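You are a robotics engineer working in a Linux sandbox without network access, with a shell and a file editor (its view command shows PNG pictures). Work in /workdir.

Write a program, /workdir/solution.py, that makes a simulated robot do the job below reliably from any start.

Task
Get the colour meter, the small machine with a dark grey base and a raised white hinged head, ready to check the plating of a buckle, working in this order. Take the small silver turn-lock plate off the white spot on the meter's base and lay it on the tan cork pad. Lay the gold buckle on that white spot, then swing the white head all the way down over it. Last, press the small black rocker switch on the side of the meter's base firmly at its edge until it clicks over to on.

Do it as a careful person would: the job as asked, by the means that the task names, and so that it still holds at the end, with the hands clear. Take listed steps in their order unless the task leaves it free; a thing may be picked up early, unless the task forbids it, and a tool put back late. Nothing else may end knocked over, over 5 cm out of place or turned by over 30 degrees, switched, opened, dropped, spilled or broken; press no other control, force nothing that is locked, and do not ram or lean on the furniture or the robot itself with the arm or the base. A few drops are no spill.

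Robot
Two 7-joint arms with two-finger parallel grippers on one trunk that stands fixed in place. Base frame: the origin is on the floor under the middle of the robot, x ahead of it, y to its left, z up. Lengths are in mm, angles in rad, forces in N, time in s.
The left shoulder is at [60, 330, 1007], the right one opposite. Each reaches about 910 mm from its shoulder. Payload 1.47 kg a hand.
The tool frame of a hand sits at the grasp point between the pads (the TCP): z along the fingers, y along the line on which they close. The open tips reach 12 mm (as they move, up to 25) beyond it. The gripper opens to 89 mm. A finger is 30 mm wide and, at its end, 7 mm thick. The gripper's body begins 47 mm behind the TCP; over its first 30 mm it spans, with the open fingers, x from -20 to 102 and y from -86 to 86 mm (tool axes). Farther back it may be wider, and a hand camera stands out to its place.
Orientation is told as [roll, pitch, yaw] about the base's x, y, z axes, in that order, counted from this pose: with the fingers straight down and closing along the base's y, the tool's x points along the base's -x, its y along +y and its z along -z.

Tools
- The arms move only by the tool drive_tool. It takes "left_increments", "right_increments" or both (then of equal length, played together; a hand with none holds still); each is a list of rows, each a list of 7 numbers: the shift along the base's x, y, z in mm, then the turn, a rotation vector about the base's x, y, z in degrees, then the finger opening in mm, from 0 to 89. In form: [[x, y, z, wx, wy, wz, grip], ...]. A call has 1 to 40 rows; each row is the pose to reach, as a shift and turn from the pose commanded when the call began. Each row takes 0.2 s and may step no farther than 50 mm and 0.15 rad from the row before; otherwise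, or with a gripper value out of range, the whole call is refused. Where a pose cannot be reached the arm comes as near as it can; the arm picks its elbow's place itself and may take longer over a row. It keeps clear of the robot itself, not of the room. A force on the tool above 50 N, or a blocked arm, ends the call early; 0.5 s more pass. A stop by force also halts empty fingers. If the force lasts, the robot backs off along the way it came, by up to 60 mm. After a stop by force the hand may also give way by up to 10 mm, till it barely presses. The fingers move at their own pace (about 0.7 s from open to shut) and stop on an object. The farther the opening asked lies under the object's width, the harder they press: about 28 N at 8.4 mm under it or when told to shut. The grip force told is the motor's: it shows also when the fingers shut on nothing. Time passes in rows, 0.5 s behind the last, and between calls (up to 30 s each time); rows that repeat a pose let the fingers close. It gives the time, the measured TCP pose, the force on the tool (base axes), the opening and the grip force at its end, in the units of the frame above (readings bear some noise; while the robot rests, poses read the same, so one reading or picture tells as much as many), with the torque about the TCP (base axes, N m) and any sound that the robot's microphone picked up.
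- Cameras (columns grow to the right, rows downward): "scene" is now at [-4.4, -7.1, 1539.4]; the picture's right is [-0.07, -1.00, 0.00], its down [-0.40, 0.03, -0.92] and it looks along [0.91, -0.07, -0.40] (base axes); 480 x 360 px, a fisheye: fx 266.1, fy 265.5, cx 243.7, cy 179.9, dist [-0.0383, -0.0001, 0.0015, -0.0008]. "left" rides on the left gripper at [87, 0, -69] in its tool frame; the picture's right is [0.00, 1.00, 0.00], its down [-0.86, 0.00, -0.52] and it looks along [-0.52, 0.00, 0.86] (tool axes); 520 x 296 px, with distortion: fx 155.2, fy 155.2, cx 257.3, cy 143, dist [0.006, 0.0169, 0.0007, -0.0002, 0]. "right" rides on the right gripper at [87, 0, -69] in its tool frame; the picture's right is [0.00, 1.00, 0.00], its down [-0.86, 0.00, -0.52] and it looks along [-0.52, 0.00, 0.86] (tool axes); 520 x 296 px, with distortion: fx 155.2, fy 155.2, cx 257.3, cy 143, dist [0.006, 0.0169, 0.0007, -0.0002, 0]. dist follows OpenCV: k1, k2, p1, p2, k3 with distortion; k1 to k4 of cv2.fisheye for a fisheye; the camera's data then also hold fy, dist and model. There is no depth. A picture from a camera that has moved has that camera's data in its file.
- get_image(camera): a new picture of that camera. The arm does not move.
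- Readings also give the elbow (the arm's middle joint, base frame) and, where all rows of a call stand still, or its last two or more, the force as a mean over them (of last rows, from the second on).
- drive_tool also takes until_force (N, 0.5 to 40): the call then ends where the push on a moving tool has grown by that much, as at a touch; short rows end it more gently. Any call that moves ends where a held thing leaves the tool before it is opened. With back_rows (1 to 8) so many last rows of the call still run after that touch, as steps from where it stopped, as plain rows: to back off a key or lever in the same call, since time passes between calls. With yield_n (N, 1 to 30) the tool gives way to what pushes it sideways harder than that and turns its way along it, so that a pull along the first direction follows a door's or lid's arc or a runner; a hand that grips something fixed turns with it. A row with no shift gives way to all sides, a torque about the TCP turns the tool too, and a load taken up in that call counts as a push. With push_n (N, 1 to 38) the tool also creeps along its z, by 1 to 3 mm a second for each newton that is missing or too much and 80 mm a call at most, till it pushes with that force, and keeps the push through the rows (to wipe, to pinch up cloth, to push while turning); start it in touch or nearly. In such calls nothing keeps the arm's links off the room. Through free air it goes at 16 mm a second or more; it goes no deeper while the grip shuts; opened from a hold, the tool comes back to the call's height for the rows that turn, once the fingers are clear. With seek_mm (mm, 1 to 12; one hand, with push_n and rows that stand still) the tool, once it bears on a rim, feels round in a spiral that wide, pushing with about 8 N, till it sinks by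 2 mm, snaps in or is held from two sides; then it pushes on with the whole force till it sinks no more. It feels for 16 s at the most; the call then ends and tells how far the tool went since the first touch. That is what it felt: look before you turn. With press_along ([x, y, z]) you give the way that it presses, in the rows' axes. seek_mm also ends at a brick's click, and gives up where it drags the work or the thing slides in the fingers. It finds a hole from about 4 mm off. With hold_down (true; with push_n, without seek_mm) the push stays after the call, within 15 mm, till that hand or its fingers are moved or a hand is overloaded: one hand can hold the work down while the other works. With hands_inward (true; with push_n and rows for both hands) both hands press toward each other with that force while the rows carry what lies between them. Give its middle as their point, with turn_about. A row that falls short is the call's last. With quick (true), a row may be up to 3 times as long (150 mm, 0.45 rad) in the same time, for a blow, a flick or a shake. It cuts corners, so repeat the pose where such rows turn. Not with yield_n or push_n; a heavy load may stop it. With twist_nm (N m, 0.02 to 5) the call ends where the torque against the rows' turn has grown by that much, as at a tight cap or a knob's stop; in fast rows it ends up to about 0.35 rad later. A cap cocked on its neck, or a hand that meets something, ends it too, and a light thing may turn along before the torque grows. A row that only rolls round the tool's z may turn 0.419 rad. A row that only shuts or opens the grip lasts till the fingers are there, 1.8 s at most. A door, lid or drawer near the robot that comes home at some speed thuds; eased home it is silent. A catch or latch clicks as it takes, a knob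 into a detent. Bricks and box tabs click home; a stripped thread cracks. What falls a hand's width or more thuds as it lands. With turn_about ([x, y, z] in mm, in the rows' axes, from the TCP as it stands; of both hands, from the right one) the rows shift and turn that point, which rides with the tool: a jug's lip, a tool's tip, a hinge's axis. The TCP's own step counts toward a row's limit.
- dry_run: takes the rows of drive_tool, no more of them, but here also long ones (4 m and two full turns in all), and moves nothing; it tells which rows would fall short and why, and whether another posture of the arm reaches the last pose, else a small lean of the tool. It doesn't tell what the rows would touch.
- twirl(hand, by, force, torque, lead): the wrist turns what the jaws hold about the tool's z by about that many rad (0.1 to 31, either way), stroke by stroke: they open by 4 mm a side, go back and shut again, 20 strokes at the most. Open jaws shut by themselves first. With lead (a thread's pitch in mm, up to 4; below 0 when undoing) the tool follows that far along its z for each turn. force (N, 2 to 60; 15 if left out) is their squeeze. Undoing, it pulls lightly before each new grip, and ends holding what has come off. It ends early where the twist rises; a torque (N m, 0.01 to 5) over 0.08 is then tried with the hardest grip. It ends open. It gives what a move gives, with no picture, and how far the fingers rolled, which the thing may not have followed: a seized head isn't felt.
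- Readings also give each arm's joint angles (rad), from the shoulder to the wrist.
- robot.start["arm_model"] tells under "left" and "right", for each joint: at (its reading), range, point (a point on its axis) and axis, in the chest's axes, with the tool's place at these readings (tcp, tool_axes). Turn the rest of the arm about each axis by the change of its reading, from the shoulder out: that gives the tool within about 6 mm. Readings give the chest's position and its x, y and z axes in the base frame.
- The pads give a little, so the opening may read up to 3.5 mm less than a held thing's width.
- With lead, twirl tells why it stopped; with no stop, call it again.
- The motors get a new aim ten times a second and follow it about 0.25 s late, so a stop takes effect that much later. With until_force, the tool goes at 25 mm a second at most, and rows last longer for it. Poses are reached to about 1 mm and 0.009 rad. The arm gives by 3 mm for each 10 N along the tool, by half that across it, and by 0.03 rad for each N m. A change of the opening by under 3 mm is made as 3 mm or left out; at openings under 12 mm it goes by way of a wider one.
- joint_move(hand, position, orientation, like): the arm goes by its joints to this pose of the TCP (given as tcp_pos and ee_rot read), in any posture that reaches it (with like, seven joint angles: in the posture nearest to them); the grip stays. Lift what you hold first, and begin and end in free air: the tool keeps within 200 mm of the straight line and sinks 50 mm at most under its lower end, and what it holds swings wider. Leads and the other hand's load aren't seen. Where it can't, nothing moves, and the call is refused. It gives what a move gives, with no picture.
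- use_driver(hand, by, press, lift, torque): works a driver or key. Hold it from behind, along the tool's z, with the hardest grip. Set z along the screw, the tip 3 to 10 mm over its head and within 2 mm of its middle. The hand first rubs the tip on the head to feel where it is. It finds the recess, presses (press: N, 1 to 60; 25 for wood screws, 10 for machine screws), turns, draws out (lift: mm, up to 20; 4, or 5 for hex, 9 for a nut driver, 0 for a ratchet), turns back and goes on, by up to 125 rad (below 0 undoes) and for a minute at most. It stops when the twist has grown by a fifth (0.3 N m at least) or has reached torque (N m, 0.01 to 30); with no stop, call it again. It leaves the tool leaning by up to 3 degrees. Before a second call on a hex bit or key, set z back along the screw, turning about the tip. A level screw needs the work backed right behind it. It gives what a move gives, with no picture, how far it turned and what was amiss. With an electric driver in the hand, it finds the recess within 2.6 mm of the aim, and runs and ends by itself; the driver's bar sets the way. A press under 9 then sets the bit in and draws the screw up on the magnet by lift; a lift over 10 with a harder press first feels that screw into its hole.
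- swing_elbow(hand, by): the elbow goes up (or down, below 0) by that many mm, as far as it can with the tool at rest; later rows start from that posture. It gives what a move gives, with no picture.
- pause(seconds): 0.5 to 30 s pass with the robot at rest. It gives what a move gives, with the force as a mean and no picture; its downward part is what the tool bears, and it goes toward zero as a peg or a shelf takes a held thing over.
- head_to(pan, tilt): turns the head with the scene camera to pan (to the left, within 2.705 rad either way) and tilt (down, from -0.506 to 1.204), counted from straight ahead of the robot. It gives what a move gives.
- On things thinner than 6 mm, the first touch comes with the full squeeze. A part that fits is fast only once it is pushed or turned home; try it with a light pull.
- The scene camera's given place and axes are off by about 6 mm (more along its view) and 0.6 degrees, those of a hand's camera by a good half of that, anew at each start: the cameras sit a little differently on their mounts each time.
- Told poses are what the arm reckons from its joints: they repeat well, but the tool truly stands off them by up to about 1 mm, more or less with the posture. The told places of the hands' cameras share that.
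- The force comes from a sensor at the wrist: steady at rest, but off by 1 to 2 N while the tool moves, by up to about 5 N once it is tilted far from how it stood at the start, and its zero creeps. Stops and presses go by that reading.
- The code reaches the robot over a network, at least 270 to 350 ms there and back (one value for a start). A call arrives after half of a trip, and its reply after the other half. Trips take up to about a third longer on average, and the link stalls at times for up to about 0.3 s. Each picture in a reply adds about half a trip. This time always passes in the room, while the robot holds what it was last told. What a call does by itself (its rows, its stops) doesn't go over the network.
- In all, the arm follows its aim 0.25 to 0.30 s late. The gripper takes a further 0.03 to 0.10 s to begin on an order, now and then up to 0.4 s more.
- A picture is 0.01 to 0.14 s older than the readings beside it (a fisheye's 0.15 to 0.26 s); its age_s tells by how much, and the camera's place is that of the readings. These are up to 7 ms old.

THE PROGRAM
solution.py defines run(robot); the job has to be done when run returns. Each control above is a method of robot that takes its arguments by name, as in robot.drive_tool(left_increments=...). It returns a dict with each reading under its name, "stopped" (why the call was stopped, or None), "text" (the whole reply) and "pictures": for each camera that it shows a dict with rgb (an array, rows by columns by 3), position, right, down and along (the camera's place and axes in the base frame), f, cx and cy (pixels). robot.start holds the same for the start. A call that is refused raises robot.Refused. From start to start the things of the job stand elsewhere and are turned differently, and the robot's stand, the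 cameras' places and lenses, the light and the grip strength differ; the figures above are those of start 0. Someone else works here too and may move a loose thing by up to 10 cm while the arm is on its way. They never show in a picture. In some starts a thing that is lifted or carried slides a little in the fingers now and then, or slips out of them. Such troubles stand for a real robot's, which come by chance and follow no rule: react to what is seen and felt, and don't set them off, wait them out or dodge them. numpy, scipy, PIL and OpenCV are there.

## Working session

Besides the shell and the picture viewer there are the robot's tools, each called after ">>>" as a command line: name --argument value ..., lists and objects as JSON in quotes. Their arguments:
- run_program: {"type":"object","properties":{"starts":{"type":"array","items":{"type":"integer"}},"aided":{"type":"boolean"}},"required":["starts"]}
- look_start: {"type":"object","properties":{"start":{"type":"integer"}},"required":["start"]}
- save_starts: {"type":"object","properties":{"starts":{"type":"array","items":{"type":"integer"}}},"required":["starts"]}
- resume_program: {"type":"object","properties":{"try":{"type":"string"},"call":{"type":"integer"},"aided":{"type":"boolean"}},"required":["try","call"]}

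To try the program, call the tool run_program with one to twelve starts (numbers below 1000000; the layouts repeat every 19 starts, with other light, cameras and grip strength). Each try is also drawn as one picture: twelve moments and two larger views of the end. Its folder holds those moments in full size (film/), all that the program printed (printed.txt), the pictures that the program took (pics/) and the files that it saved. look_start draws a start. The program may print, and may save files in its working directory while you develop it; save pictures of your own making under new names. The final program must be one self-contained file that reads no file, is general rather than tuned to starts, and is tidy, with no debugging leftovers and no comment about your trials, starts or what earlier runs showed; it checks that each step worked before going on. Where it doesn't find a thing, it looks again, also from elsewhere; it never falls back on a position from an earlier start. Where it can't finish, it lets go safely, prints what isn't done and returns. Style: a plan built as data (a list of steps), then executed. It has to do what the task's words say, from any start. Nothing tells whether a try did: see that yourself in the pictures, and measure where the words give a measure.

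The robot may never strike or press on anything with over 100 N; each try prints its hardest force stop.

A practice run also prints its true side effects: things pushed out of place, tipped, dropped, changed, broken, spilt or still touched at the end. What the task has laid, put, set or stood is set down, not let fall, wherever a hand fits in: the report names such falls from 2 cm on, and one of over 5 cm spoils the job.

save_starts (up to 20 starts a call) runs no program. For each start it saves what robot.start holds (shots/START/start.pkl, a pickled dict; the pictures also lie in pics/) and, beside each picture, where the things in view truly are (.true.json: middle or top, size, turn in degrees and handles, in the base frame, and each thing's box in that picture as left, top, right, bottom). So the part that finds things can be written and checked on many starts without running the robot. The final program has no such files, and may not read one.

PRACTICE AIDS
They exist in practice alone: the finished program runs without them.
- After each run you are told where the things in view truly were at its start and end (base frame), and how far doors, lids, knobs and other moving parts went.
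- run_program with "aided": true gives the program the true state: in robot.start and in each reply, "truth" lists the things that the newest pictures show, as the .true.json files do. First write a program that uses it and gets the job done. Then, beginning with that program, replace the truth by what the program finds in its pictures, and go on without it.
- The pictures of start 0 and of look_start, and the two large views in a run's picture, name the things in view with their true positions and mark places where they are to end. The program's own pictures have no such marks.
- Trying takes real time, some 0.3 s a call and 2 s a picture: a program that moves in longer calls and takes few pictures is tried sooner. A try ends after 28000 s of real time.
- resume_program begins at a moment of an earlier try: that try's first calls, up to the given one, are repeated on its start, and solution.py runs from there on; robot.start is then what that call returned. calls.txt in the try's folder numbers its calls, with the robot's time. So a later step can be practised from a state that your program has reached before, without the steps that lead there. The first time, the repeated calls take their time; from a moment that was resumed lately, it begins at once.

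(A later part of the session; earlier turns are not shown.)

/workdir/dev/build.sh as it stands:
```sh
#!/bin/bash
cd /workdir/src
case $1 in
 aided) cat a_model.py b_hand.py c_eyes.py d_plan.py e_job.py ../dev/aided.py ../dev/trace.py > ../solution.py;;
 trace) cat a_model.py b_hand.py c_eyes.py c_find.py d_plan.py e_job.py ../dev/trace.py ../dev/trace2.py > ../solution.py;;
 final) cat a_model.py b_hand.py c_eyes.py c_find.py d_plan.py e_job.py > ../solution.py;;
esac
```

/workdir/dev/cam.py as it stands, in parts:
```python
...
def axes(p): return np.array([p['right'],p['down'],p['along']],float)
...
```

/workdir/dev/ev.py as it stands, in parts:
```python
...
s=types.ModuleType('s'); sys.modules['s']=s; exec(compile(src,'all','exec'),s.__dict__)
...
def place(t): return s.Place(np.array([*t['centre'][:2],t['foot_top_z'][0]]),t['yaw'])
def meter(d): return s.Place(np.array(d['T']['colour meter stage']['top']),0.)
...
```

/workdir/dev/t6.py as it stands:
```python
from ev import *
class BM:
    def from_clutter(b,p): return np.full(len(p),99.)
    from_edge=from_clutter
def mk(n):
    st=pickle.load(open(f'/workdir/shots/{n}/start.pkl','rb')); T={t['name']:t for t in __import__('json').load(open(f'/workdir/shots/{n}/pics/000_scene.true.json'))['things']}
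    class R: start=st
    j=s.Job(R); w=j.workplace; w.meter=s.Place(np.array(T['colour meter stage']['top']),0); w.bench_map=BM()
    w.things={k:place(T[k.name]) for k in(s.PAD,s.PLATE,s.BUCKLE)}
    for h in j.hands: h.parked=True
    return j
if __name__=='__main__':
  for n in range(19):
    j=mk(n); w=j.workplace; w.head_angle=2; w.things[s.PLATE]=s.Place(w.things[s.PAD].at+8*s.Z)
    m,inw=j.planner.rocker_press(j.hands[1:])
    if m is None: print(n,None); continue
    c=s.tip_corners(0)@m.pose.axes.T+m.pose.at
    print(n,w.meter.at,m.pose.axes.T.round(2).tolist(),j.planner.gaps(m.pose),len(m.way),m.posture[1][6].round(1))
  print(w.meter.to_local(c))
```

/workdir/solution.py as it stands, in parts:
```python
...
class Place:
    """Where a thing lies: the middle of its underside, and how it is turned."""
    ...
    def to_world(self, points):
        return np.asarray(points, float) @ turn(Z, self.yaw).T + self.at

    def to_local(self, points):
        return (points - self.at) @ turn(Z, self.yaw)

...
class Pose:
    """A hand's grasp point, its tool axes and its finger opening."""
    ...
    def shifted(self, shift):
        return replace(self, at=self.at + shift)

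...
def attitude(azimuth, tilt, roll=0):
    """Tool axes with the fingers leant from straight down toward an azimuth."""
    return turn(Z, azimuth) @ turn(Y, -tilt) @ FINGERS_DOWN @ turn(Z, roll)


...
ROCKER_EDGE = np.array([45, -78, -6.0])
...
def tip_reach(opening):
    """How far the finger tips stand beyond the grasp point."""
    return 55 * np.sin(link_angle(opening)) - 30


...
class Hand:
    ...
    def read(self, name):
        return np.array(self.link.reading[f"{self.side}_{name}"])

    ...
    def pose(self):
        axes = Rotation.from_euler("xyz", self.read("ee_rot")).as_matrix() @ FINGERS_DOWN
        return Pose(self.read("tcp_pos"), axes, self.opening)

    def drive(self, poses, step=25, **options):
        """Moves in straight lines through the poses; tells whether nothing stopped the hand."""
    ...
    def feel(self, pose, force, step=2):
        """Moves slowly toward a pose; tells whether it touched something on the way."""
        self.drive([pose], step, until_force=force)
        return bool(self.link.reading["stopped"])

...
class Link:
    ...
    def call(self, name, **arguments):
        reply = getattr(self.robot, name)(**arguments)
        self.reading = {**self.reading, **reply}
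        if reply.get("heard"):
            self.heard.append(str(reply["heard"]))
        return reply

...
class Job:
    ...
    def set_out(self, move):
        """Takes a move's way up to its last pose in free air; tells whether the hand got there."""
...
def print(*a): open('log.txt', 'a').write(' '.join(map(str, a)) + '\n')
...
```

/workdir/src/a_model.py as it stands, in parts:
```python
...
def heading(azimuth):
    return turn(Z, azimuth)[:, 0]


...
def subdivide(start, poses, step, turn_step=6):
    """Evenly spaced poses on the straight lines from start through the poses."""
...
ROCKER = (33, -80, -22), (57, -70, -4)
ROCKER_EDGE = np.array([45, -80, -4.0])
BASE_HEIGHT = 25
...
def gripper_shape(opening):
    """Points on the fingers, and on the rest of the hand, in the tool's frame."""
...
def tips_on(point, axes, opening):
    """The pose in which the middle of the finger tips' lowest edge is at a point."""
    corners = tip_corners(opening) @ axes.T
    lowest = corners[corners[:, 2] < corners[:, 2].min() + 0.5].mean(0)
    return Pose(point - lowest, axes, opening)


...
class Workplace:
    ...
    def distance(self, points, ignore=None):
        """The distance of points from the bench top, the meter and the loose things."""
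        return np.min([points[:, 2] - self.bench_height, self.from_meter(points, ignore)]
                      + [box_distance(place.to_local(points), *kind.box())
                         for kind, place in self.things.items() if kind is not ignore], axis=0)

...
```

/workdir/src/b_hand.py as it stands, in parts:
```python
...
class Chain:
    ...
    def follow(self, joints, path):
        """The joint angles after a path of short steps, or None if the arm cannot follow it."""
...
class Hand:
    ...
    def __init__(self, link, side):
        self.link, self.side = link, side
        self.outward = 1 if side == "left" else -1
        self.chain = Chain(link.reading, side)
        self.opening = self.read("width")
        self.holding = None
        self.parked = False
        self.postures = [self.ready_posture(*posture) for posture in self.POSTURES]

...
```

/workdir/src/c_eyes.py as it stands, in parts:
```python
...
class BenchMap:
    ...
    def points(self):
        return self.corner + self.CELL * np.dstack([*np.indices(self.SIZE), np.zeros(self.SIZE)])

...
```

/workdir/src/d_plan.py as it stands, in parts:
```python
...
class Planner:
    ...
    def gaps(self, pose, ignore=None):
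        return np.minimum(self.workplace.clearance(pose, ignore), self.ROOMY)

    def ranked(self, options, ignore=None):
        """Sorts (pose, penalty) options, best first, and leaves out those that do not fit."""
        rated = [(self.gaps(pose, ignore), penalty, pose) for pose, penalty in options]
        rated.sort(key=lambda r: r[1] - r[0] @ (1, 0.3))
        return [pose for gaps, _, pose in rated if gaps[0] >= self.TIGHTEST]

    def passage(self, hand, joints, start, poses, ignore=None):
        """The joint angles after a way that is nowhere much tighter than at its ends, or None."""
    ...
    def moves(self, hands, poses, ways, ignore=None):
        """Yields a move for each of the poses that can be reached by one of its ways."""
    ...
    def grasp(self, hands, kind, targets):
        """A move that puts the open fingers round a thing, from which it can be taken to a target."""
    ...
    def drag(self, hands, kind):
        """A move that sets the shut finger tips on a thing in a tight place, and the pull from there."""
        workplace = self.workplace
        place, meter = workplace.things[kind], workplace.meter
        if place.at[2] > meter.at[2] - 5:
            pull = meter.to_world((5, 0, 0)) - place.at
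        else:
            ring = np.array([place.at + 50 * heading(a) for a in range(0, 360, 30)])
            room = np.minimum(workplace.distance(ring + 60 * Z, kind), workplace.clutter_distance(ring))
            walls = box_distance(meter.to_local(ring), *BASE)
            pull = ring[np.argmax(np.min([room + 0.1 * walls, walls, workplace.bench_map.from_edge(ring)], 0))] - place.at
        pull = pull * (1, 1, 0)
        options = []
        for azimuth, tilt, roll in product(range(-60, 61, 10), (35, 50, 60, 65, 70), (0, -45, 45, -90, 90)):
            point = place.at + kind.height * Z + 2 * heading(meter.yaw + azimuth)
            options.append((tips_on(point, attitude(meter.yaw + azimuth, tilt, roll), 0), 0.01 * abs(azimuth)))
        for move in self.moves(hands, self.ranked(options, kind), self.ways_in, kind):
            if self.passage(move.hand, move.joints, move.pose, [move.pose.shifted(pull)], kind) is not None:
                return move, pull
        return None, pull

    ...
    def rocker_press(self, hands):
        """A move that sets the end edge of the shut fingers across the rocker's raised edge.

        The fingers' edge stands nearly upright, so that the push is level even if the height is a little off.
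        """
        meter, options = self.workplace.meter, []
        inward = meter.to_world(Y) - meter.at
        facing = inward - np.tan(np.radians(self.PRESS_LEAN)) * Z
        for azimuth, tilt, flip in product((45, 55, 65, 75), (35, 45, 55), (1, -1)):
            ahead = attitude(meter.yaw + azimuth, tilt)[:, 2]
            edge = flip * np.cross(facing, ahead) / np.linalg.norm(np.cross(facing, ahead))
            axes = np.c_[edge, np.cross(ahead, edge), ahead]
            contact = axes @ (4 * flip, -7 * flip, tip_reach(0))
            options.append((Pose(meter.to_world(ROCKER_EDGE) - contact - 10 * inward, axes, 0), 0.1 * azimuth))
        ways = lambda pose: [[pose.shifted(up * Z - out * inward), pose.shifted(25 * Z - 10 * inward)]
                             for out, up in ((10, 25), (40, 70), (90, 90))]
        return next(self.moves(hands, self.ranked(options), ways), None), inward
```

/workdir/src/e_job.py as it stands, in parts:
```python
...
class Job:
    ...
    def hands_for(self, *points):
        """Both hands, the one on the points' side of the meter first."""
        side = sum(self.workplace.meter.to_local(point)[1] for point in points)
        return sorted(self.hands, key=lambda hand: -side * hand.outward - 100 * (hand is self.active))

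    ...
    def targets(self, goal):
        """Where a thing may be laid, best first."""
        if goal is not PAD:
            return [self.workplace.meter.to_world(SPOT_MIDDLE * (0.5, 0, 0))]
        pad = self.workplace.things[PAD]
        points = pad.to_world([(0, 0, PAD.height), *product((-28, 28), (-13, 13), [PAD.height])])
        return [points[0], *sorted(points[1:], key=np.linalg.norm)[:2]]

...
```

```bash
cd /workdir/src; python - <<'EOF'
p='d_plan.py'; t=open(p).read()
old=t[t.index("        for azimuth, tilt, flip in"):t.index("        ways = lambda pose: [[pose.shifted(up * Z - out")]
new='''        for azimuth, tilt, flip in product((45, 55), (35, 42, 50), (1, -1)):
            ahead = attitude(meter.yaw + azimuth, tilt)[:, 2]
            edge = np.cross(ahead, facing) / np.linalg.norm(np.cross(ahead, facing))
            outer = np.cross(ahead, edge)
            tcp = meter.to_world(ROCKER_EDGE) - tip_reach(0) * ahead + 7 * outer
            options.append((Pose(tcp - 10 * inward, np.c_[flip * edge, flip * outer, ahead], 0), 0.3 * azimuth))
'''
t=t.replace(old,new); open(p,'w').write(t)
EOF
cd ../dev; python t6.py | cut -c1-150 | tail -12; cat > exp_rocker.py <<'EOF'

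DZ, UP = 0, 0.25
class BM:
    def from_clutter(b,p): return np.full(len(p),99.)
def run(robot):
    job = Job(robot); w = job.workplace; w.meter = Place(np.array([635, 50, 1025. + DZ]), 0); w.head_angle = 2; w.bench_map = BM()
    job.active = hand = job.hands[1]
    move, inward = job.planner.rocker_press([hand]); job.set_out(move); hand.feel(move.pose, 3, 5)
    way = inward + UP * Z; start = move.pose.shifted(-10 * UP * Z); hand.drive([start.shifted(7 * way)]); f0 = hand.read('ft_force')
    out = []
    for d in np.arange(8, 17, .5):
        here = hand.pose if d == 8 else here
        r = job.link.call('drive_tool', right_increments=[[*map(float, way * .5), 0, 0, 0, 0]] * 3)
        out.append(f"{w.meter.to_local(hand.pose.at)[1:].round(1)} {(hand.read('ft_force') - f0).round(1)} {r.get('heard') or ''}")
        if r.get('heard'): break
    import builtins; builtins.print(DZ, UP, '\n'.join(out))
    hand.drive([move.pose]); hand.drive(move.way[::-1])
EOF
cat > exp.sh <<'EOF'
#!/bin/bash
/workdir/dev/build.sh trace; sed "$2" /workdir/dev/$1 >> /workdir/solution.py
EOF
chmod +x exp.sh; ./exp.sh exp_rocker.py ''
```

```text
11 [ 685.   50. 1025.] [[0.88, 0.08, 0.48], [0.26, -0.91, -0.32], [0.41, 0.41, -0.82]] [12.32 25.  ] 2 -2.6
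12 [ 685.    0. 1025.] [[0.88, 0.08, 0.48], [0.26, -0.91, -0.32], [0.41, 0.41, -0.82]] [12.32 25.  ] 2 -2.6
13 [ 635.   50. 1025.] [[0.88, 0.08, 0.48], [0.26, -0.91, -0.32], [0.41, 0.41, -0.82]] [12.32 25.  ] 2 -2.6
14 [ 685.  100. 1025.] [[0.88, 0.08, 0.48], [0.26, -0.91, -0.32], [0.41, 0.41, -0.82]] [12.32 25.  ] 2 -2.6
15 [ 635.   50. 1025.] [[0.88, 0.08, 0.48], [0.26, -0.91, -0.32], [0.41, 0.41, -0.82]] [12.32 25.  ] 2 -2.6
16 [ 635.   50. 1025.] [[0.88, 0.08, 0.48], [0.26, -0.91, -0.32], [0.41, 0.41, -0.82]] [12.32 25.  ] 2 -2.6
17 [ 685.    0. 1025.] [[0.88, 0.08, 0.48], [0.26, -0.91, -0.32], [0.41, 0.41, -0.82]] [12.32 25.  ] 2 -2.6
18 [ 685.   50. 1025.] [[0.88, 0.08, 0.48], [0.26, -0.91, -0.32], [0.41, 0.41, -0.82]] [12.32 25.  ] 2 -2.6
[[  31.86  -91.26  -11.13]
 [  35.52 -104.    -15.63]
 [  58.14  -88.74    3.13]
 [  61.8  -101.49   -1.37]]
```

>>> resume_program --try "015_start34" --call 57

```text
start 34: the program crashed; ended at 126 s after 0 calls; force stops 0; side effects: none; picture: runs/016_start34/film.png
truly, at the start (base frame, mm): turn-lock plate middle [635.0, 50.0, 1033.0], turned -90.0 degrees; cork pad middle [744.0, -117.0, 1004.0], turned 40.0 degrees; buckle middle [517.0, 238.0, 1002.0], turned 22.0 degrees; colour meter stage top [635.0, 50.0, 1025.0], turned -180.0 degrees; colour meter head middle [701.0, 50.0, 1148.0], turned to 64.5 degrees (shut 0.0, open 65.0)
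truly, at the end (base frame, mm): turn-lock plate middle [747.0, -121.0, 1016.0], turned -91.0 degrees; cork pad middle [744.0, -117.0, 1004.0], turned 40.0 degrees; buckle middle [632.0, 49.0, 1027.0], turned 0.0 degrees; colour meter stage top [635.0, 50.0, 1025.0], turned 180.0 degrees; colour meter head middle [661.0, 50.0, 1077.0], turned to 2.0 degrees (shut 0.0, open 65.0); colour meter switch middle [680.0, -26.0, 1012.0], turned to -7.0 degrees (shut -7.0, open 7.0); colour meter middle [675.0, 50.0, 1037.0], turned -90.0 degrees; counting scale tare key middle [603.0, 538.0, 1050.0], slid to -0.0 (shut 0.0, open 2.0); sample key middle [603.0, 566.0, 1050.0], slid to -0.0 (shut 0.0, open 2.0)
truly, parts that move: colour meter head turns from 0 (shut) to 65 (open) degrees: 64.5 at the start, 2 to 64.5 on the way, 2 at the end; counting scale tare key slides from 0 (shut) to 2 (open) mm: -0 at the start, -0 to -0 on the way, -0 at the end; sample key slides from 0 (shut) to 2 (open) mm: -0 at the start, -0 to -0 on the way, -0 at the end; colour meter switch turns from -7 (shut) to 7 (open) degrees: -7 at the start, -7 to -7 on the way, -7 at the end
Traceback (most recent call last):
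  File "solution.py", line 1464, in run
    move, inward = job.planner.rocker_press([hand]); job.set_out(move); hand.feel(move.pose, 3, 5)
                   ~~~~~~~~~~~~~~~~~~~~~~~~^^^^^^^^
  File "solution.py", line 1101, in rocker_press
    return next(self.moves(hands, self.ranked(options), ways), None), inward
           ~~~~^^^^^^^^^^^^^^^^^^^^^^^^^^^^^^^^^^^^^^^^^^^^^^^^^^^^^
  File "solution.py", line 958, in moves
    joints = self.passage(hand, joints, start, [*way, pose], ignore)
  File "solution.py", line 945, in passage
    least = np.minimum(self.gaps(start, ignore), self.gaps(poses[-1], ignore)) - (2, 5)
                       ~~~~~~~~~^^^^^^^^^^^^^^^
  File "solution.py", line 931, in gaps
    return np.minimum(self.workplace.clearance(pose, ignore), self.ROOMY)
                      ~~~~~~~~~~~~~~~~~~~~~~~~^^^^^^^^^^^^^^
  File "solution.py", line 253, in clearance
    fingers, rest = (part @ pose.axes.T + pose.at for part in gripper_shape(round(pose.opening)))
                                                                            ~~~~~^^^^^^^^^^^^^^
TypeError: type numpy.ndarray doesn't define __round__ method
```

```bash
cd /workdir; sed -i 's/self.opening = self.read("width")/self.opening = float(self.read("width"))/' src/b_hand.py; wc -l src/*; dev/exp.sh exp_rocker.py ''
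```

```text
  259 src/a_model.py
  139 src/b_hand.py
  147 src/c_eyes.py
  356 src/c_find.py
  200 src/d_plan.py
  294 src/e_job.py
 1395 total
```

>>> resume_program --try "015_start34" --call 57

```text
start 34: the program ran to its end; ended at 160 s after 20 calls; force stops 0; side effects: none; picture: runs/017_start34/film.png
truly, at the start (base frame, mm): turn-lock plate middle [635.0, 50.0, 1033.0], turned -90.0 degrees; cork pad middle [744.0, -117.0, 1004.0], turned 40.0 degrees; buckle middle [517.0, 238.0, 1002.0], turned 22.0 degrees; colour meter stage top [635.0, 50.0, 1025.0], turned -180.0 degrees; colour meter head middle [701.0, 50.0, 1148.0], turned to 64.5 degrees (shut 0.0, open 65.0)
truly, at the end (base frame, mm): turn-lock plate middle [747.0, -121.0, 1016.0], turned -91.0 degrees; cork pad middle [744.0, -117.0, 1004.0], turned 40.0 degrees; buckle middle [632.0, 49.0, 1027.0], turned -1.0 degrees; colour meter stage top [635.0, 50.0, 1025.0], turned 180.0 degrees; colour meter head middle [661.0, 50.0, 1077.0], turned to 2.0 degrees (shut 0.0, open 65.0); colour meter switch middle [680.0, -26.0, 1013.0], turned to 7.0 degrees (shut -7.0, open 7.0); colour meter middle [675.0, 50.0, 1037.0], turned -90.0 degrees; counting scale tare key middle [603.0, 538.0, 1050.0], slid to -0.0 (shut 0.0, open 2.0); sample key middle [603.0, 566.0, 1050.0], slid to -0.0 (shut 0.0, open 2.0); order sheet middle [1020.0, -270.0, 1000.0], its own corners [[942.0, -434.0, 1000.0], [1149.0, -398.0, 1000.0], [1098.0, -106.0, 1000.0], [891.0, -142.0, 1000.0]], 100% lying open
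truly, parts that move: colour meter head turns from 0 (shut) to 65 (open) degrees: 64.5 at the start, 2 to 64.5 on the way, 2 at the end; colour meter switch turns from -7 (shut) to 7 (open) degrees: -7 at the start, -7 to 7 on the way, 7 at the end; sample key slides from 0 (shut) to 2 (open) mm: -0 at the start, -0 to -0 on the way, -0 at the end; counting scale tare key slides from 0 (shut) to 2 (open) mm: -0 at the start, -0 to -0 on the way, -0 at the end
0 0.25 [-98.8  13.5] [-0.2  0.2 -0.1] 
[-98.8  13.5] [ 0.   0.  -0.2] 
[-97.5  13.5] [-0.2  0.1  0.1] 
[-97.5  13.5] [0.1 0.3 0. ] 
[-96.7  13.6] [-0.4  0.1 -0.1] 
[-96.7  13.6] [-0.1  0.2  0. ] 
[-95.7  13.4] [-0.3  0.1  0. ] 
[-95.7  13.4] [-0.2  0.2  0. ] 
[-94.8  14.4] [ 0.  -0.1 -0.1] 
[-94.8  14.4] [ 0.   0.1 -0.2] 
[-93.7  14.5] [-0.4 -0.8  0.2] 
[-93.4  14.5] [-0.4 -2.1  0.1] 
[-93.3  14.5] [ 0.  -2.2 -0.3] 
[-93.2  14.6] [-0.3 -2.6 -0.2] 
[-92.   15.4] [-0.1 -1.9  1.4] click
```

```bash
cd /workdir; dev/exp.sh exp_rocker.py 's/DZ, UP = 0,/DZ, UP = 3,/; s/arange(8, 17, .5)/arange(8, 20, .5)/; s/.join(out)/.join(out[-8:])/'
```

```text
(no output)
```

>>> resume_program --try "015_start34" --call 57

```text
start 34: the program ran to its end; ended at 161 s after 21 calls; force stops 0; side effects: none; picture: runs/018_start34/film.png
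truly, at the start (base frame, mm): turn-lock plate middle [635.0, 50.0, 1033.0], turned -90.0 degrees; cork pad middle [744.0, -117.0, 1004.0], turned 40.0 degrees; buckle middle [517.0, 238.0, 1002.0], turned 22.0 degrees; colour meter stage top [635.0, 50.0, 1025.0], turned -180.0 degrees; colour meter head middle [701.0, 50.0, 1148.0], turned to 64.5 degrees (shut 0.0, open 65.0)
truly, at the end (base frame, mm): turn-lock plate middle [747.0, -121.0, 1016.0], turned -91.0 degrees; cork pad middle [744.0, -117.0, 1004.0], turned 40.0 degrees; buckle middle [632.0, 49.0, 1027.0], turned -1.0 degrees; colour meter stage top [635.0, 50.0, 1025.0], turned 180.0 degrees; colour meter head middle [661.0, 50.0, 1077.0], turned to 2.0 degrees (shut 0.0, open 65.0); colour meter switch middle [680.0, -26.0, 1013.0], turned to 7.0 degrees (shut -7.0, open 7.0); colour meter middle [675.0, 50.0, 1037.0], turned -90.0 degrees; counting scale tare key middle [603.0, 538.0, 1050.0], slid to -0.0 (shut 0.0, open 2.0); sample key middle [603.0, 566.0, 1050.0], slid to -0.0 (shut 0.0, open 2.0); order sheet middle [1020.0, -270.0, 1000.0], its own corners [[942.0, -434.0, 1000.0], [1149.0, -398.0, 1000.0], [1098.0, -106.0, 1000.0], [891.0, -142.0, 1000.0]], 100% lying open
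truly, parts that move: colour meter head turns from 0 (shut) to 65 (open) degrees: 64.5 at the start, 2 to 64.5 on the way, 2 at the end; colour meter switch turns from -7 (shut) to 7 (open) degrees: -7 at the start, -7 to 7 on the way, 7 at the end; sample key slides from 0 (shut) to 2 (open) mm: -0 at the start, -0 to -0 on the way, -0 at the end; counting scale tare key slides from 0 (shut) to 2 (open) mm: -0 at the start, -0 to -0 on the way, -0 at the end
3 0.25 [-94.7  14.1] [ 0.2 -0.2 -0.2] 
[-94.7  14.1] [ 0.2  0.  -0.3] 
[-93.9  14.3] [ 0.  -0.2 -0.1] 
[-93.9  14.3] [ 0.2 -0.5 -0.1] 
[-93.5  14.3] [-0.1 -1.7 -0.4] 
[-93.4  14.3] [ 0.  -2.  -0.5] 
[-93.2  14.3] [-0.1 -2.7 -0.5] 
[-91.7  15.1] [ 0.  -1.9  0.2] click
```

```bash
cd /workdir; dev/exp.sh exp_rocker.py 's/DZ, UP = 0,/DZ, UP = -3,/; s/arange(8, 17, .5)/arange(8, 20, .5)/; s/.join(out)/.join(out[-8:])/'
```

```text
(no output)
```

>>> resume_program --try "015_start34" --call 57

```text
start 34: the program ran to its end; ended at 159 s after 19 calls; force stops 0; side effects: none; picture: runs/019_start34/film.png
truly, at the start (base frame, mm): turn-lock plate middle [635.0, 50.0, 1033.0], turned -90.0 degrees; cork pad middle [744.0, -117.0, 1004.0], turned 40.0 degrees; buckle middle [517.0, 238.0, 1002.0], turned 22.0 degrees; colour meter stage top [635.0, 50.0, 1025.0], turned -180.0 degrees; colour meter head middle [701.0, 50.0, 1148.0], turned to 64.5 degrees (shut 0.0, open 65.0)
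truly, at the end (base frame, mm): turn-lock plate middle [747.0, -121.0, 1016.0], turned -91.0 degrees; cork pad middle [744.0, -117.0, 1004.0], turned 40.0 degrees; buckle middle [632.0, 49.0, 1027.0], turned 0.0 degrees; colour meter stage top [635.0, 50.0, 1025.0], turned 180.0 degrees; colour meter head middle [661.0, 50.0, 1077.0], turned to 2.0 degrees (shut 0.0, open 65.0); colour meter switch middle [680.0, -26.0, 1013.0], turned to 7.0 degrees (shut -7.0, open 7.0); colour meter middle [675.0, 50.0, 1037.0], turned -90.0 degrees; counting scale tare key middle [603.0, 538.0, 1050.0], slid to -0.0 (shut 0.0, open 2.0); sample key middle [603.0, 566.0, 1050.0], slid to -0.0 (shut 0.0, open 2.0); order sheet middle [1020.0, -270.0, 1000.0], its own corners [[942.0, -434.0, 1000.0], [1149.0, -398.0, 1000.0], [1098.0, -106.0, 1000.0], [891.0, -142.0, 1000.0]], 100% lying open
truly, parts that move: colour meter head turns from 0 (shut) to 65 (open) degrees: 64.5 at the start, 2 to 64.5 on the way, 2 at the end; colour meter switch turns from -7 (shut) to 7 (open) degrees: -7 at the start, -7 to 7 on the way, 7 at the end; sample key slides from 0 (shut) to 2 (open) mm: -0 at the start, -0 to -0 on the way, -0 at the end; counting scale tare key slides from 0 (shut) to 2 (open) mm: -0 at the start, -0 to -0 on the way, -0 at the end
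-3 0.25 [-96.3  14.4] [-0.1 -0.3  0.1] 
[-95.5  14.6] [-0.1 -0.3  0.1] 
[-94.7  14.6] [-0.4 -0.7  0.2] 
[-94.7  14.6] [-0.1 -0.8  0.2] 
[-94.4  14.6] [-0.6 -2.   0.1] 
[-94.3  14.6] [-0.2 -2.3 -0.1] 
[-94.1  14.8] [-0.6 -2.7 -0.1] 
[-92.4  15.6] [-0.2 -2.   0. ] click
```

```bash
cd /workdir/src; sed -i 's/ROCKER_EDGE = np.array(\[45, -80, -4.0\])/ROCKER_EDGE = np.array([45, -78, -4.0])/' a_model.py; cd ../dev; cat > t7.py <<'EOF'
from t6 import *
from multiprocessing import Pool
def job(n):
    j=mk(n); w=j.workplace; o=f'{n} {w.meter.at}\n'; t=time.time()
    for x in (92,80,65,50,35,20):
        o+=f'x={x}: '
        for y in (55,40,25,10,-10,-25,-40,-55):
            w.things[s.PLATE]=s.Place(w.meter.to_world((x,y,0)),90); hands=j.hands_for(w.things[s.PLATE].at)
            m=j.planner.grasp(hands,s.PLATE,j.targets(s.PAD)); c='G'
            if m is None: m=j.planner.drag(hands,s.PLATE)[0]; c='d'
            if m is None: o+='      ----       '; continue
            z=m.pose.axes[:,2]; o+=f"{c}{m.hand.side[0]}{np.degrees(np.arctan2(z[1],z[0])):4.0f}/{np.degrees(np.arccos(-z[2])):2.0f}/{np.degrees(np.arcsin(m.pose.axes[2,0])):3.0f} g{j.planner.gaps(m.pose,s.PLATE)[0]:2.0f} "
        o+='\n'
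    return o+f'{time.time()-t:.0f}s'
if __name__=='__main__':
    for o in Pool(2).map(job,[int(a) for a in sys.argv[1:]],1): print(o)
EOF
time python t7.py 1 17 7 8; python - <<'EOF'
from t6 import *
j=mk(0); c=j.hands[1].chain; print(c.points.round(),c.tcp,c.low,c.high)
EOF
```

```text
1 [ 585.  -50. 1025.]
x=92: Gl -76/41/-41 g 7       ----             ----             ----             ----             ----             ----       Gr  76/41/-41 g 7 
x=80: Gl -76/41/-41 g 7 dl -60/70/ -0 g 5       ----             ----             ----             ----       dr  60/70/ -0 g 5 Gr  76/41/-41 g 7 
x=65: Gl -90/41/-41 g12 dl -50/65/ -0 g11 dl -20/60/ -0 g 7 dl   0/60/ -0 g 6 dr   0/60/ -0 g 6 dr  20/60/ -0 g 7 Gr  83/35/-35 g 5 Gr  90/41/-41 g12 
x=50: Gl -83/41/-41 g12 Gl  -0/41/-41 g 7 Gl -76/41/-41 g 3 dl -20/60/-38 g12 dr  20/60/-38 g12 Gr  76/41/-41 g 3 Gr  -0/41/-41 g 7 Gr  83/41/-41 g12 
x=35: Gl  -0/38/-38 g12 Gl -14/41/-41 g11 Gl -76/41/-41 g 8 Gl -14/41/-41 g 3 Gr  14/41/-41 g 3 Gr  76/41/-41 g 8 Gr  14/41/-41 g11 Gr  -0/38/-38 g12 
x=20: Gl  -0/38/-38 g12 Gl  -0/41/-41 g12 Gl  -0/41/-41 g 9 Gl  -0/41/-41 g 9 Gr  -0/41/-41 g 9 Gr  -0/41/-41 g 9 Gr  -0/41/-41 g12 Gr  -0/35/-35 g12 
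85s
17 [ 685.    0. 1025.]
x=92: dl -60/70/ -0 g13       ----             ----             ----             ----             ----             ----       Gr  76/41/-41 g 7 
x=80: dl -60/70/ -0 g13 dl -60/70/ -0 g 5       ----             ----             ----             ----       dr  60/70/ -0 g 5 Gr  76/41/-41 g 7 
x=65: dl -40/60/ -0 g14 dl -50/65/ -0 g11 dl -20/60/ -0 g 7 dl   0/60/ -0 g 6 dr   0/60/ -0 g 6 dr  20/60/ -0 g 7 Gr  76/41/-41 g 4 Gr  83/41/-41 g 9 
x=50: dl -10/50/ -0 g14 dl -30/60/-38 g14 dl -30/60/-38 g14 dl -20/60/-38 g12 dr  20/60/-38 g12 Gr  76/41/-41 g 3 Gr  -0/41/-41 g 7 Gr  83/41/-41 g12 
x=35: dl   0/50/-50 g14 dl   0/60/-38 g14 dl -10/60/-38 g14 Gr -14/41/-41 g 3 Gr  14/41/-41 g 3 Gr  76/41/-41 g 8 Gr  14/41/-41 g11 Gr  -0/38/-38 g12 
x=20: dl   0/50/-50 g14 dl   0/50/-50 g14 dl   0/50/-50 g14 dl   0/50/-50 g14 Gr  -0/41/-41 g 9 Gr  -0/41/-41 g 9 Gr  -0/41/-41 g12 Gr  -0/35/-35 g12 
75s
7 [ 735.  100. 1025.]
x=92: dl -60/70/ -0 g13       ----             ----             ----             ----             ----             ----       dr  60/70/ -0 g13 
x=80: dl -60/70/ -0 g13 dl -60/70/ -0 g 5       ----             ----             ----             ----       dr  60/70/ -0 g 5 Gr  14/41/-41 g 4 
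x=65: dl -40/60/ -0 g14 dl -50/65/ -0 g11 dl -20/60/ -0 g 7 dl   0/60/ -0 g 6 dr   0/60/ -0 g 6 dr  20/60/ -0 g 7 dr  50/65/ -0 g11 Gr  14/41/-41 g 6 
x=50: Gl  -0/41/-41 g12 Gl  -0/41/-41 g 7 Gl -76/41/-41 g 3 dl -20/60/-38 g12 dr  20/60/-38 g12 dr  30/60/-38 g14 Gr  -0/41/-41 g 7 Gr  -0/41/-41 g12 
x=35: Gl  -0/38/-38 g12 Gl  -0/35/-35 g 7 Gl -76/41/-41 g 8 Gl -14/41/-41 g 3 Gr  14/41/-41 g 3 Gr   7/41/-41 g 4 Gr  14/41/-41 g11 Gr  -0/38/-38 g12 
x=20: Gl  -0/35/-35 g12 Gl  -0/41/-41 g12 Gl  -0/41/-41 g 9 Gl  -0/41/-41 g 9 Gr  -0/41/-41 g 9 Gr  -0/41/-41 g 9 Gr  -0/41/-41 g12 Gr  -0/35/-35 g12 
33s
8 [ 685.  100. 1025.]
x=92: Gl -76/41/-41 g 7       ----             ----             ----             ----             ----             ----       dr  60/70/ -0 g13 
x=80: Gl -76/41/-41 g 7 dl -60/70/ -0 g 5       ----             ----             ----             ----       dr  60/70/ -0 g 5 Gr  14/41/-41 g 4 
x=65: Gl -83/38/-38 g 8 dl -50/65/ -0 g11 dl -20/60/ -0 g 7 dl   0/60/ -0 g 6 dr   0/60/ -0 g 6 dr  20/60/ -0 g 7 dr  50/65/ -0 g11 Gr  76/41/-41 g12 
x=50: Gl -83/41/-41 g12 Gl  -0/41/-41 g 7 Gl -76/41/-41 g 3 dl -20/60/-38 g12 dr  20/60/-38 g12 Gr  76/41/-41 g 3 Gr  -0/41/-41 g 7 Gr  -0/41/-41 g12 
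x=35: Gl  -0/38/-38 g12 Gl  -0/35/-35 g 7 Gl -76/41/-41 g 8 Gl -14/41/-41 g 3 Gr  14/41/-41 g 3 Gr  76/41/-41 g 8 Gr  14/41/-41 g11 Gr  -0/38/-38 g12 
x=20: Gl  -0/35/-35 g12 Gl  -0/41/-41 g12 Gl  -0/41/-41 g 9 Gl  -0/41/-41 g 9 Gr  -0/41/-41 g 9 Gr  -0/41/-41 g 9 Gr  -0/41/-41 g12 Gr  -0/35/-35 g12 
58s
[[  60. -330. 1007.]
 [  60. -330. 1007.]
 [  64. -325. 1300.]
 [ 104. -290. 1298.]
 [ 243. -163. 1595.]
 [ 243. -163. 1595.]
 [ 300. -113. 1498.]] [ 300.28 -112.36 1348.2 ] [-3.05 -2.02 -3.05  0.35 -3.05 -1.66 -3.05] [3.05 2.06 3.05 3.16 3.05 3.11 3.05]
real	2m22.998s
user	4m5.675s
sys	0m0.128s
```

```bash
cd /workdir/src; python - <<'EOF'
p='d_plan.py'; t=open(p).read()
old=t[t.index("        for azimuth, tilt, roll in product(range(-60, 61, 10), (35, 50"):t.index("        for move in self.moves(hands, self.ranked(options, kind), self.ways_in, kind):\n            if self.passage(move.hand")]
new='''        for azimuth, tilt, roll in product(range(-60, 61, 15), (35, 50, 60, 70, 78), range(-150, 181, 30)):
            point = place.at + kind.height * Z + 3 * heading(meter.yaw + azimuth)
            options.append((tips_on(point, attitude(meter.yaw + azimuth, tilt, roll), 0), 0.01 * abs(azimuth) + (roll % 90 > 0)))
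'''
t=t.replace(old,new); open(p,'w').write(t)
EOF
cd ../dev; sed -i 's/for x in (92,80,65,50,35,20)/for x in (92,80,65)/; s/np.degrees(np.arcsin(m.pose.axes\[2,0\])):3.0f/np.degrees(np.arctan2(-m.pose.axes[2,1],-m.pose.axes[2,0])):4.0f/' t7.py;  time python t7.py 1 17 7 8
```

```text
1 [ 585.  -50. 1025.]
x=92: Gl -76/41/  -0 g 7 dl -30/78/-120 g 5       ----             ----             ----             ----       dr  30/78/ 120 g 5 Gr  76/41/  -0 g 7 
x=80: Gl -76/41/  -0 g 7 dl -60/78/  90 g 8       ----             ----             ----             ----       dr  60/78/ 120 g 8 Gr  76/41/  -0 g 7 
x=65: Gl -90/41/  -0 g12 dl -60/70/  90 g11 dl   0/60/  90 g 6 dl   0/60/  90 g 6 dr   0/60/ -90 g 6 dr   0/60/ -90 g 6 Gr  83/35/  -0 g 5 Gr  90/41/  -0 g12 
54s
17 [ 685.    0. 1025.]
x=92: dl -45/70/-120 g14 dl -30/78/-120 g 5       ----             ----             ----             ----       dr  30/78/ 120 g 5 Gr  76/41/  -0 g 7 
x=80: dl -45/70/-120 g14 dl -60/78/  90 g 8       ----             ----             ----             ----       dr  60/78/ 120 g 8 Gr  76/41/  -0 g 7 
x=65: dl -45/50/  90 g14 dl -60/70/  90 g11 dl   0/60/  90 g 6 dl   0/60/  90 g 6 dr   0/60/ -90 g 6 dr   0/60/ -90 g 6 Gr  76/41/  -0 g 4 Gr  83/41/  -0 g 9 
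29s
7 [ 735.  100. 1025.]
x=92: dl -45/70/-120 g14 dl -30/78/-120 g 5       ----             ----             ----             ----       dr  30/70/ 120 g 3 dr  45/70/ 120 g14 
x=80: dl -45/70/-120 g14 dl -60/78/  90 g 8       ----             ----             ----             ----       dr  60/78/ 120 g 8 Gr  14/41/  -0 g 4 
x=65: dl -45/50/  90 g14 dl -60/70/  90 g11 dl   0/60/  90 g 6 dl   0/60/  90 g 6 dr   0/60/ -90 g 6 dr   0/60/ -90 g 6 dr  60/70/  90 g11 Gr  14/41/  -0 g 6 
24s
8 [ 685.  100. 1025.]
x=92: Gl -76/41/  -0 g 7 dl -30/78/-120 g 5       ----             ----             ----             ----       dr  30/78/ 120 g 5 dr  60/70/  90 g13 
x=80: Gl -76/41/  -0 g 7 dl -60/78/  90 g 8       ----             ----             ----             ----       dr  60/78/ 120 g 8 Gr  14/41/  -0 g 4 
x=65: Gl -83/38/  -0 g 8 dl -60/70/  90 g11 dl   0/60/  90 g 6 dl   0/60/  90 g 6 dr   0/60/ -90 g 6 dr   0/60/ -90 g 6 dr  60/70/  90 g11 Gr  76/41/  -0 g12 
40s
real	1m34.746s
user	2m28.073s
sys	0m0.123s
```

```bash
cd /workdir/dev; cat > t8.py <<'EOF'
from t6 import *
from itertools import product
j=mk(7); w=j.workplace
for xy in ((82,-10),(92,0),(92,-25)):
  for name,hgt,over in (('knob',17,3),('rim',3,-8)):
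    p=w.meter.to_world((*xy,0)); w.things[s.PLATE]=s.Place(p,90); R=[]
    for az,tilt,roll in product(range(-60,61,15),(50,55,60,65,70,75,80),range(-165,181,15)):
        pose=s.tips_on(p+hgt*s.Z+(over*s.heading(az) if over>0 else over*s.X),s.attitude(az,tilt,roll),0)
        f,r=(a@pose.axes.T+pose.at for a in s.gripper_shape(0))
        df=w.distance(f+12*s.Z,s.PLATE); d0=w.distance(f,s.PLATE); dr=w.distance(r,s.PLATE)
        R.append((min(d0[f[:,2]>w.meter.at[2]+12].min(),dr.min()),df.min(),az,tilt,roll,pose,s.gripper_shape(0)[1][dr.argmin()].round()))
    R.sort(key=lambda r:-r[0]); print(xy,name)
    for r in R[:7]:
        able=[h.side[0]+str(i) for h in j.hands for i,(ps,q) in enumerate(h.postures) if h.chain.follow(q,s.subdivide(ps,[r[5]],60,20)) is not None]
        print('   %.0f fingers+12: %.0f'%r[:2],r[2:5],r[6],able)
EOF
python t8.py
```

```text
(82, -10) knob
   4 fingers+12: -5 (60, 80, 180) [  9.  13. -18.] ['r0']
   3 fingers+12: 1 (0, 65, -90) [ -9. -52. -38.] ['l0']
   3 fingers+12: 1 (0, 65, 90) [ -9.  52. -38.] ['r0']
   3 fingers+12: -6 (-60, 80, 165) [-56.  10. -85.] ['l0']
   3 fingers+12: -6 (60, 80, -165) [  9.  13. -18.] ['r0']
   2 fingers+12: -6 (45, 80, 180) [-56. -20. -85.] ['l1', 'r0']
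   2 fingers+12: -7 (60, 75, 180) [  9.  13. -18.] ['r0']
(82, -10) rim
   12 fingers+12: 3 (60, 70, -165) [ 98. -12. -63.] ['r0']
   12 fingers+12: 2 (60, 75, 180) [-25. -53. -47.] ['r0']
   12 fingers+12: 2 (45, 65, -150) [-25.  45. -47.] ['r0', 'r1']
   11 fingers+12: 5 (60, 75, -165) [-25.  30. -47.] ['r0']
   11 fingers+12: 3 (60, 70, -150) [-25.  38. -47.] ['r0']
   10 fingers+12: 1 (45, 60, -150) [ 27. -51. -62.] ['r0', 'r1']
   10 fingers+12: 1 (60, 65, -150) [-25.  45. -47.] ['r0']
(92, 0) knob
   1 fingers+12: -9 (-45, 75, 165) [  9. -13. -18.] ['l0']
   1 fingers+12: -9 (45, 75, -165) [  9.  13. -18.] ['l0', 'r0']
   0 fingers+12: -8 (-60, 80, -165) [  9. -13. -18.] ['l0']
   0 fingers+12: -8 (60, 80, 165) [  9.  13. -18.] ['r0']
   -0 fingers+12: -7 (-60, 80, 180) [  9. -13. -18.] ['l0']
   -0 fingers+12: -7 (60, 80, 180) [  9.  13. -18.] ['r0']
   -1 fingers+12: -7 (-60, 80, 165) [-56.  20. -85.] ['l0']
(92, 0) rim
   7 fingers+12: 2 (-60, 75, 165) [-25. -30. -47.] ['l0']
   7 fingers+12: 2 (60, 75, -165) [-25.  30. -47.] ['r0']
   6 fingers+12: -2 (-60, 70, 150) [-25. -38. -47.] ['l0', 'l1']
   6 fingers+12: -2 (60, 70, -150) [-25.  38. -47.] ['r0']
   6 fingers+12: 2 (-60, 80, 180) [-25. -15. -47.] ['l0']
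   6 fingers+12: 2 (60, 80, 180) [-25. -53. -47.] ['r0']
   5 fingers+12: 0 (-60, 70, 165) [ 98.  12. -63.] ['l0']
(92, -25) knob
   4 fingers+12: -5 (60, 80, 180) [  9. -13. -18.] ['r0']
   3 fingers+12: -6 (60, 75, 180) [  9. -13. -18.] ['r0']
   3 fingers+12: -3 (60, 70, -75) [  9.  52. -38.] ['r1']
   3 fingers+12: -3 (60, 70, 105) [ -9. -52. -38.] ['r0']
   3 fingers+12: -4 (60, 65, -75) [ -9. -28. -26.] ['r1']
   3 fingers+12: -4 (60, 65, 105) [  9.  28. -26.] ['r0']
   3 fingers+12: -5 (45, 80, 180) [  9. -13. -18.] ['r0']
(92, -25) rim
   13 fingers+12: 3 (60, 75, -165) [-56.  20. -85.] ['r0']
   12 fingers+12: 1 (60, 70, 180) [-25. -53. -47.] ['r0']
   12 fingers+12: 6 (45, 75, 180) [-25. -53. -47.] ['r0']
   12 fingers+12: 4 (60, 75, 180) [-25. -53. -47.] ['r0']
   11 fingers+12: 1 (60, 70, -165) [ -9.  21. -22.] ['r0']
   11 fingers+12: 2 (45, 70, -165) [-56. -20. -85.] ['r0']
   10 fingers+12: 0 (60, 65, -165) [  9. -13. -18.] ['r0']
```

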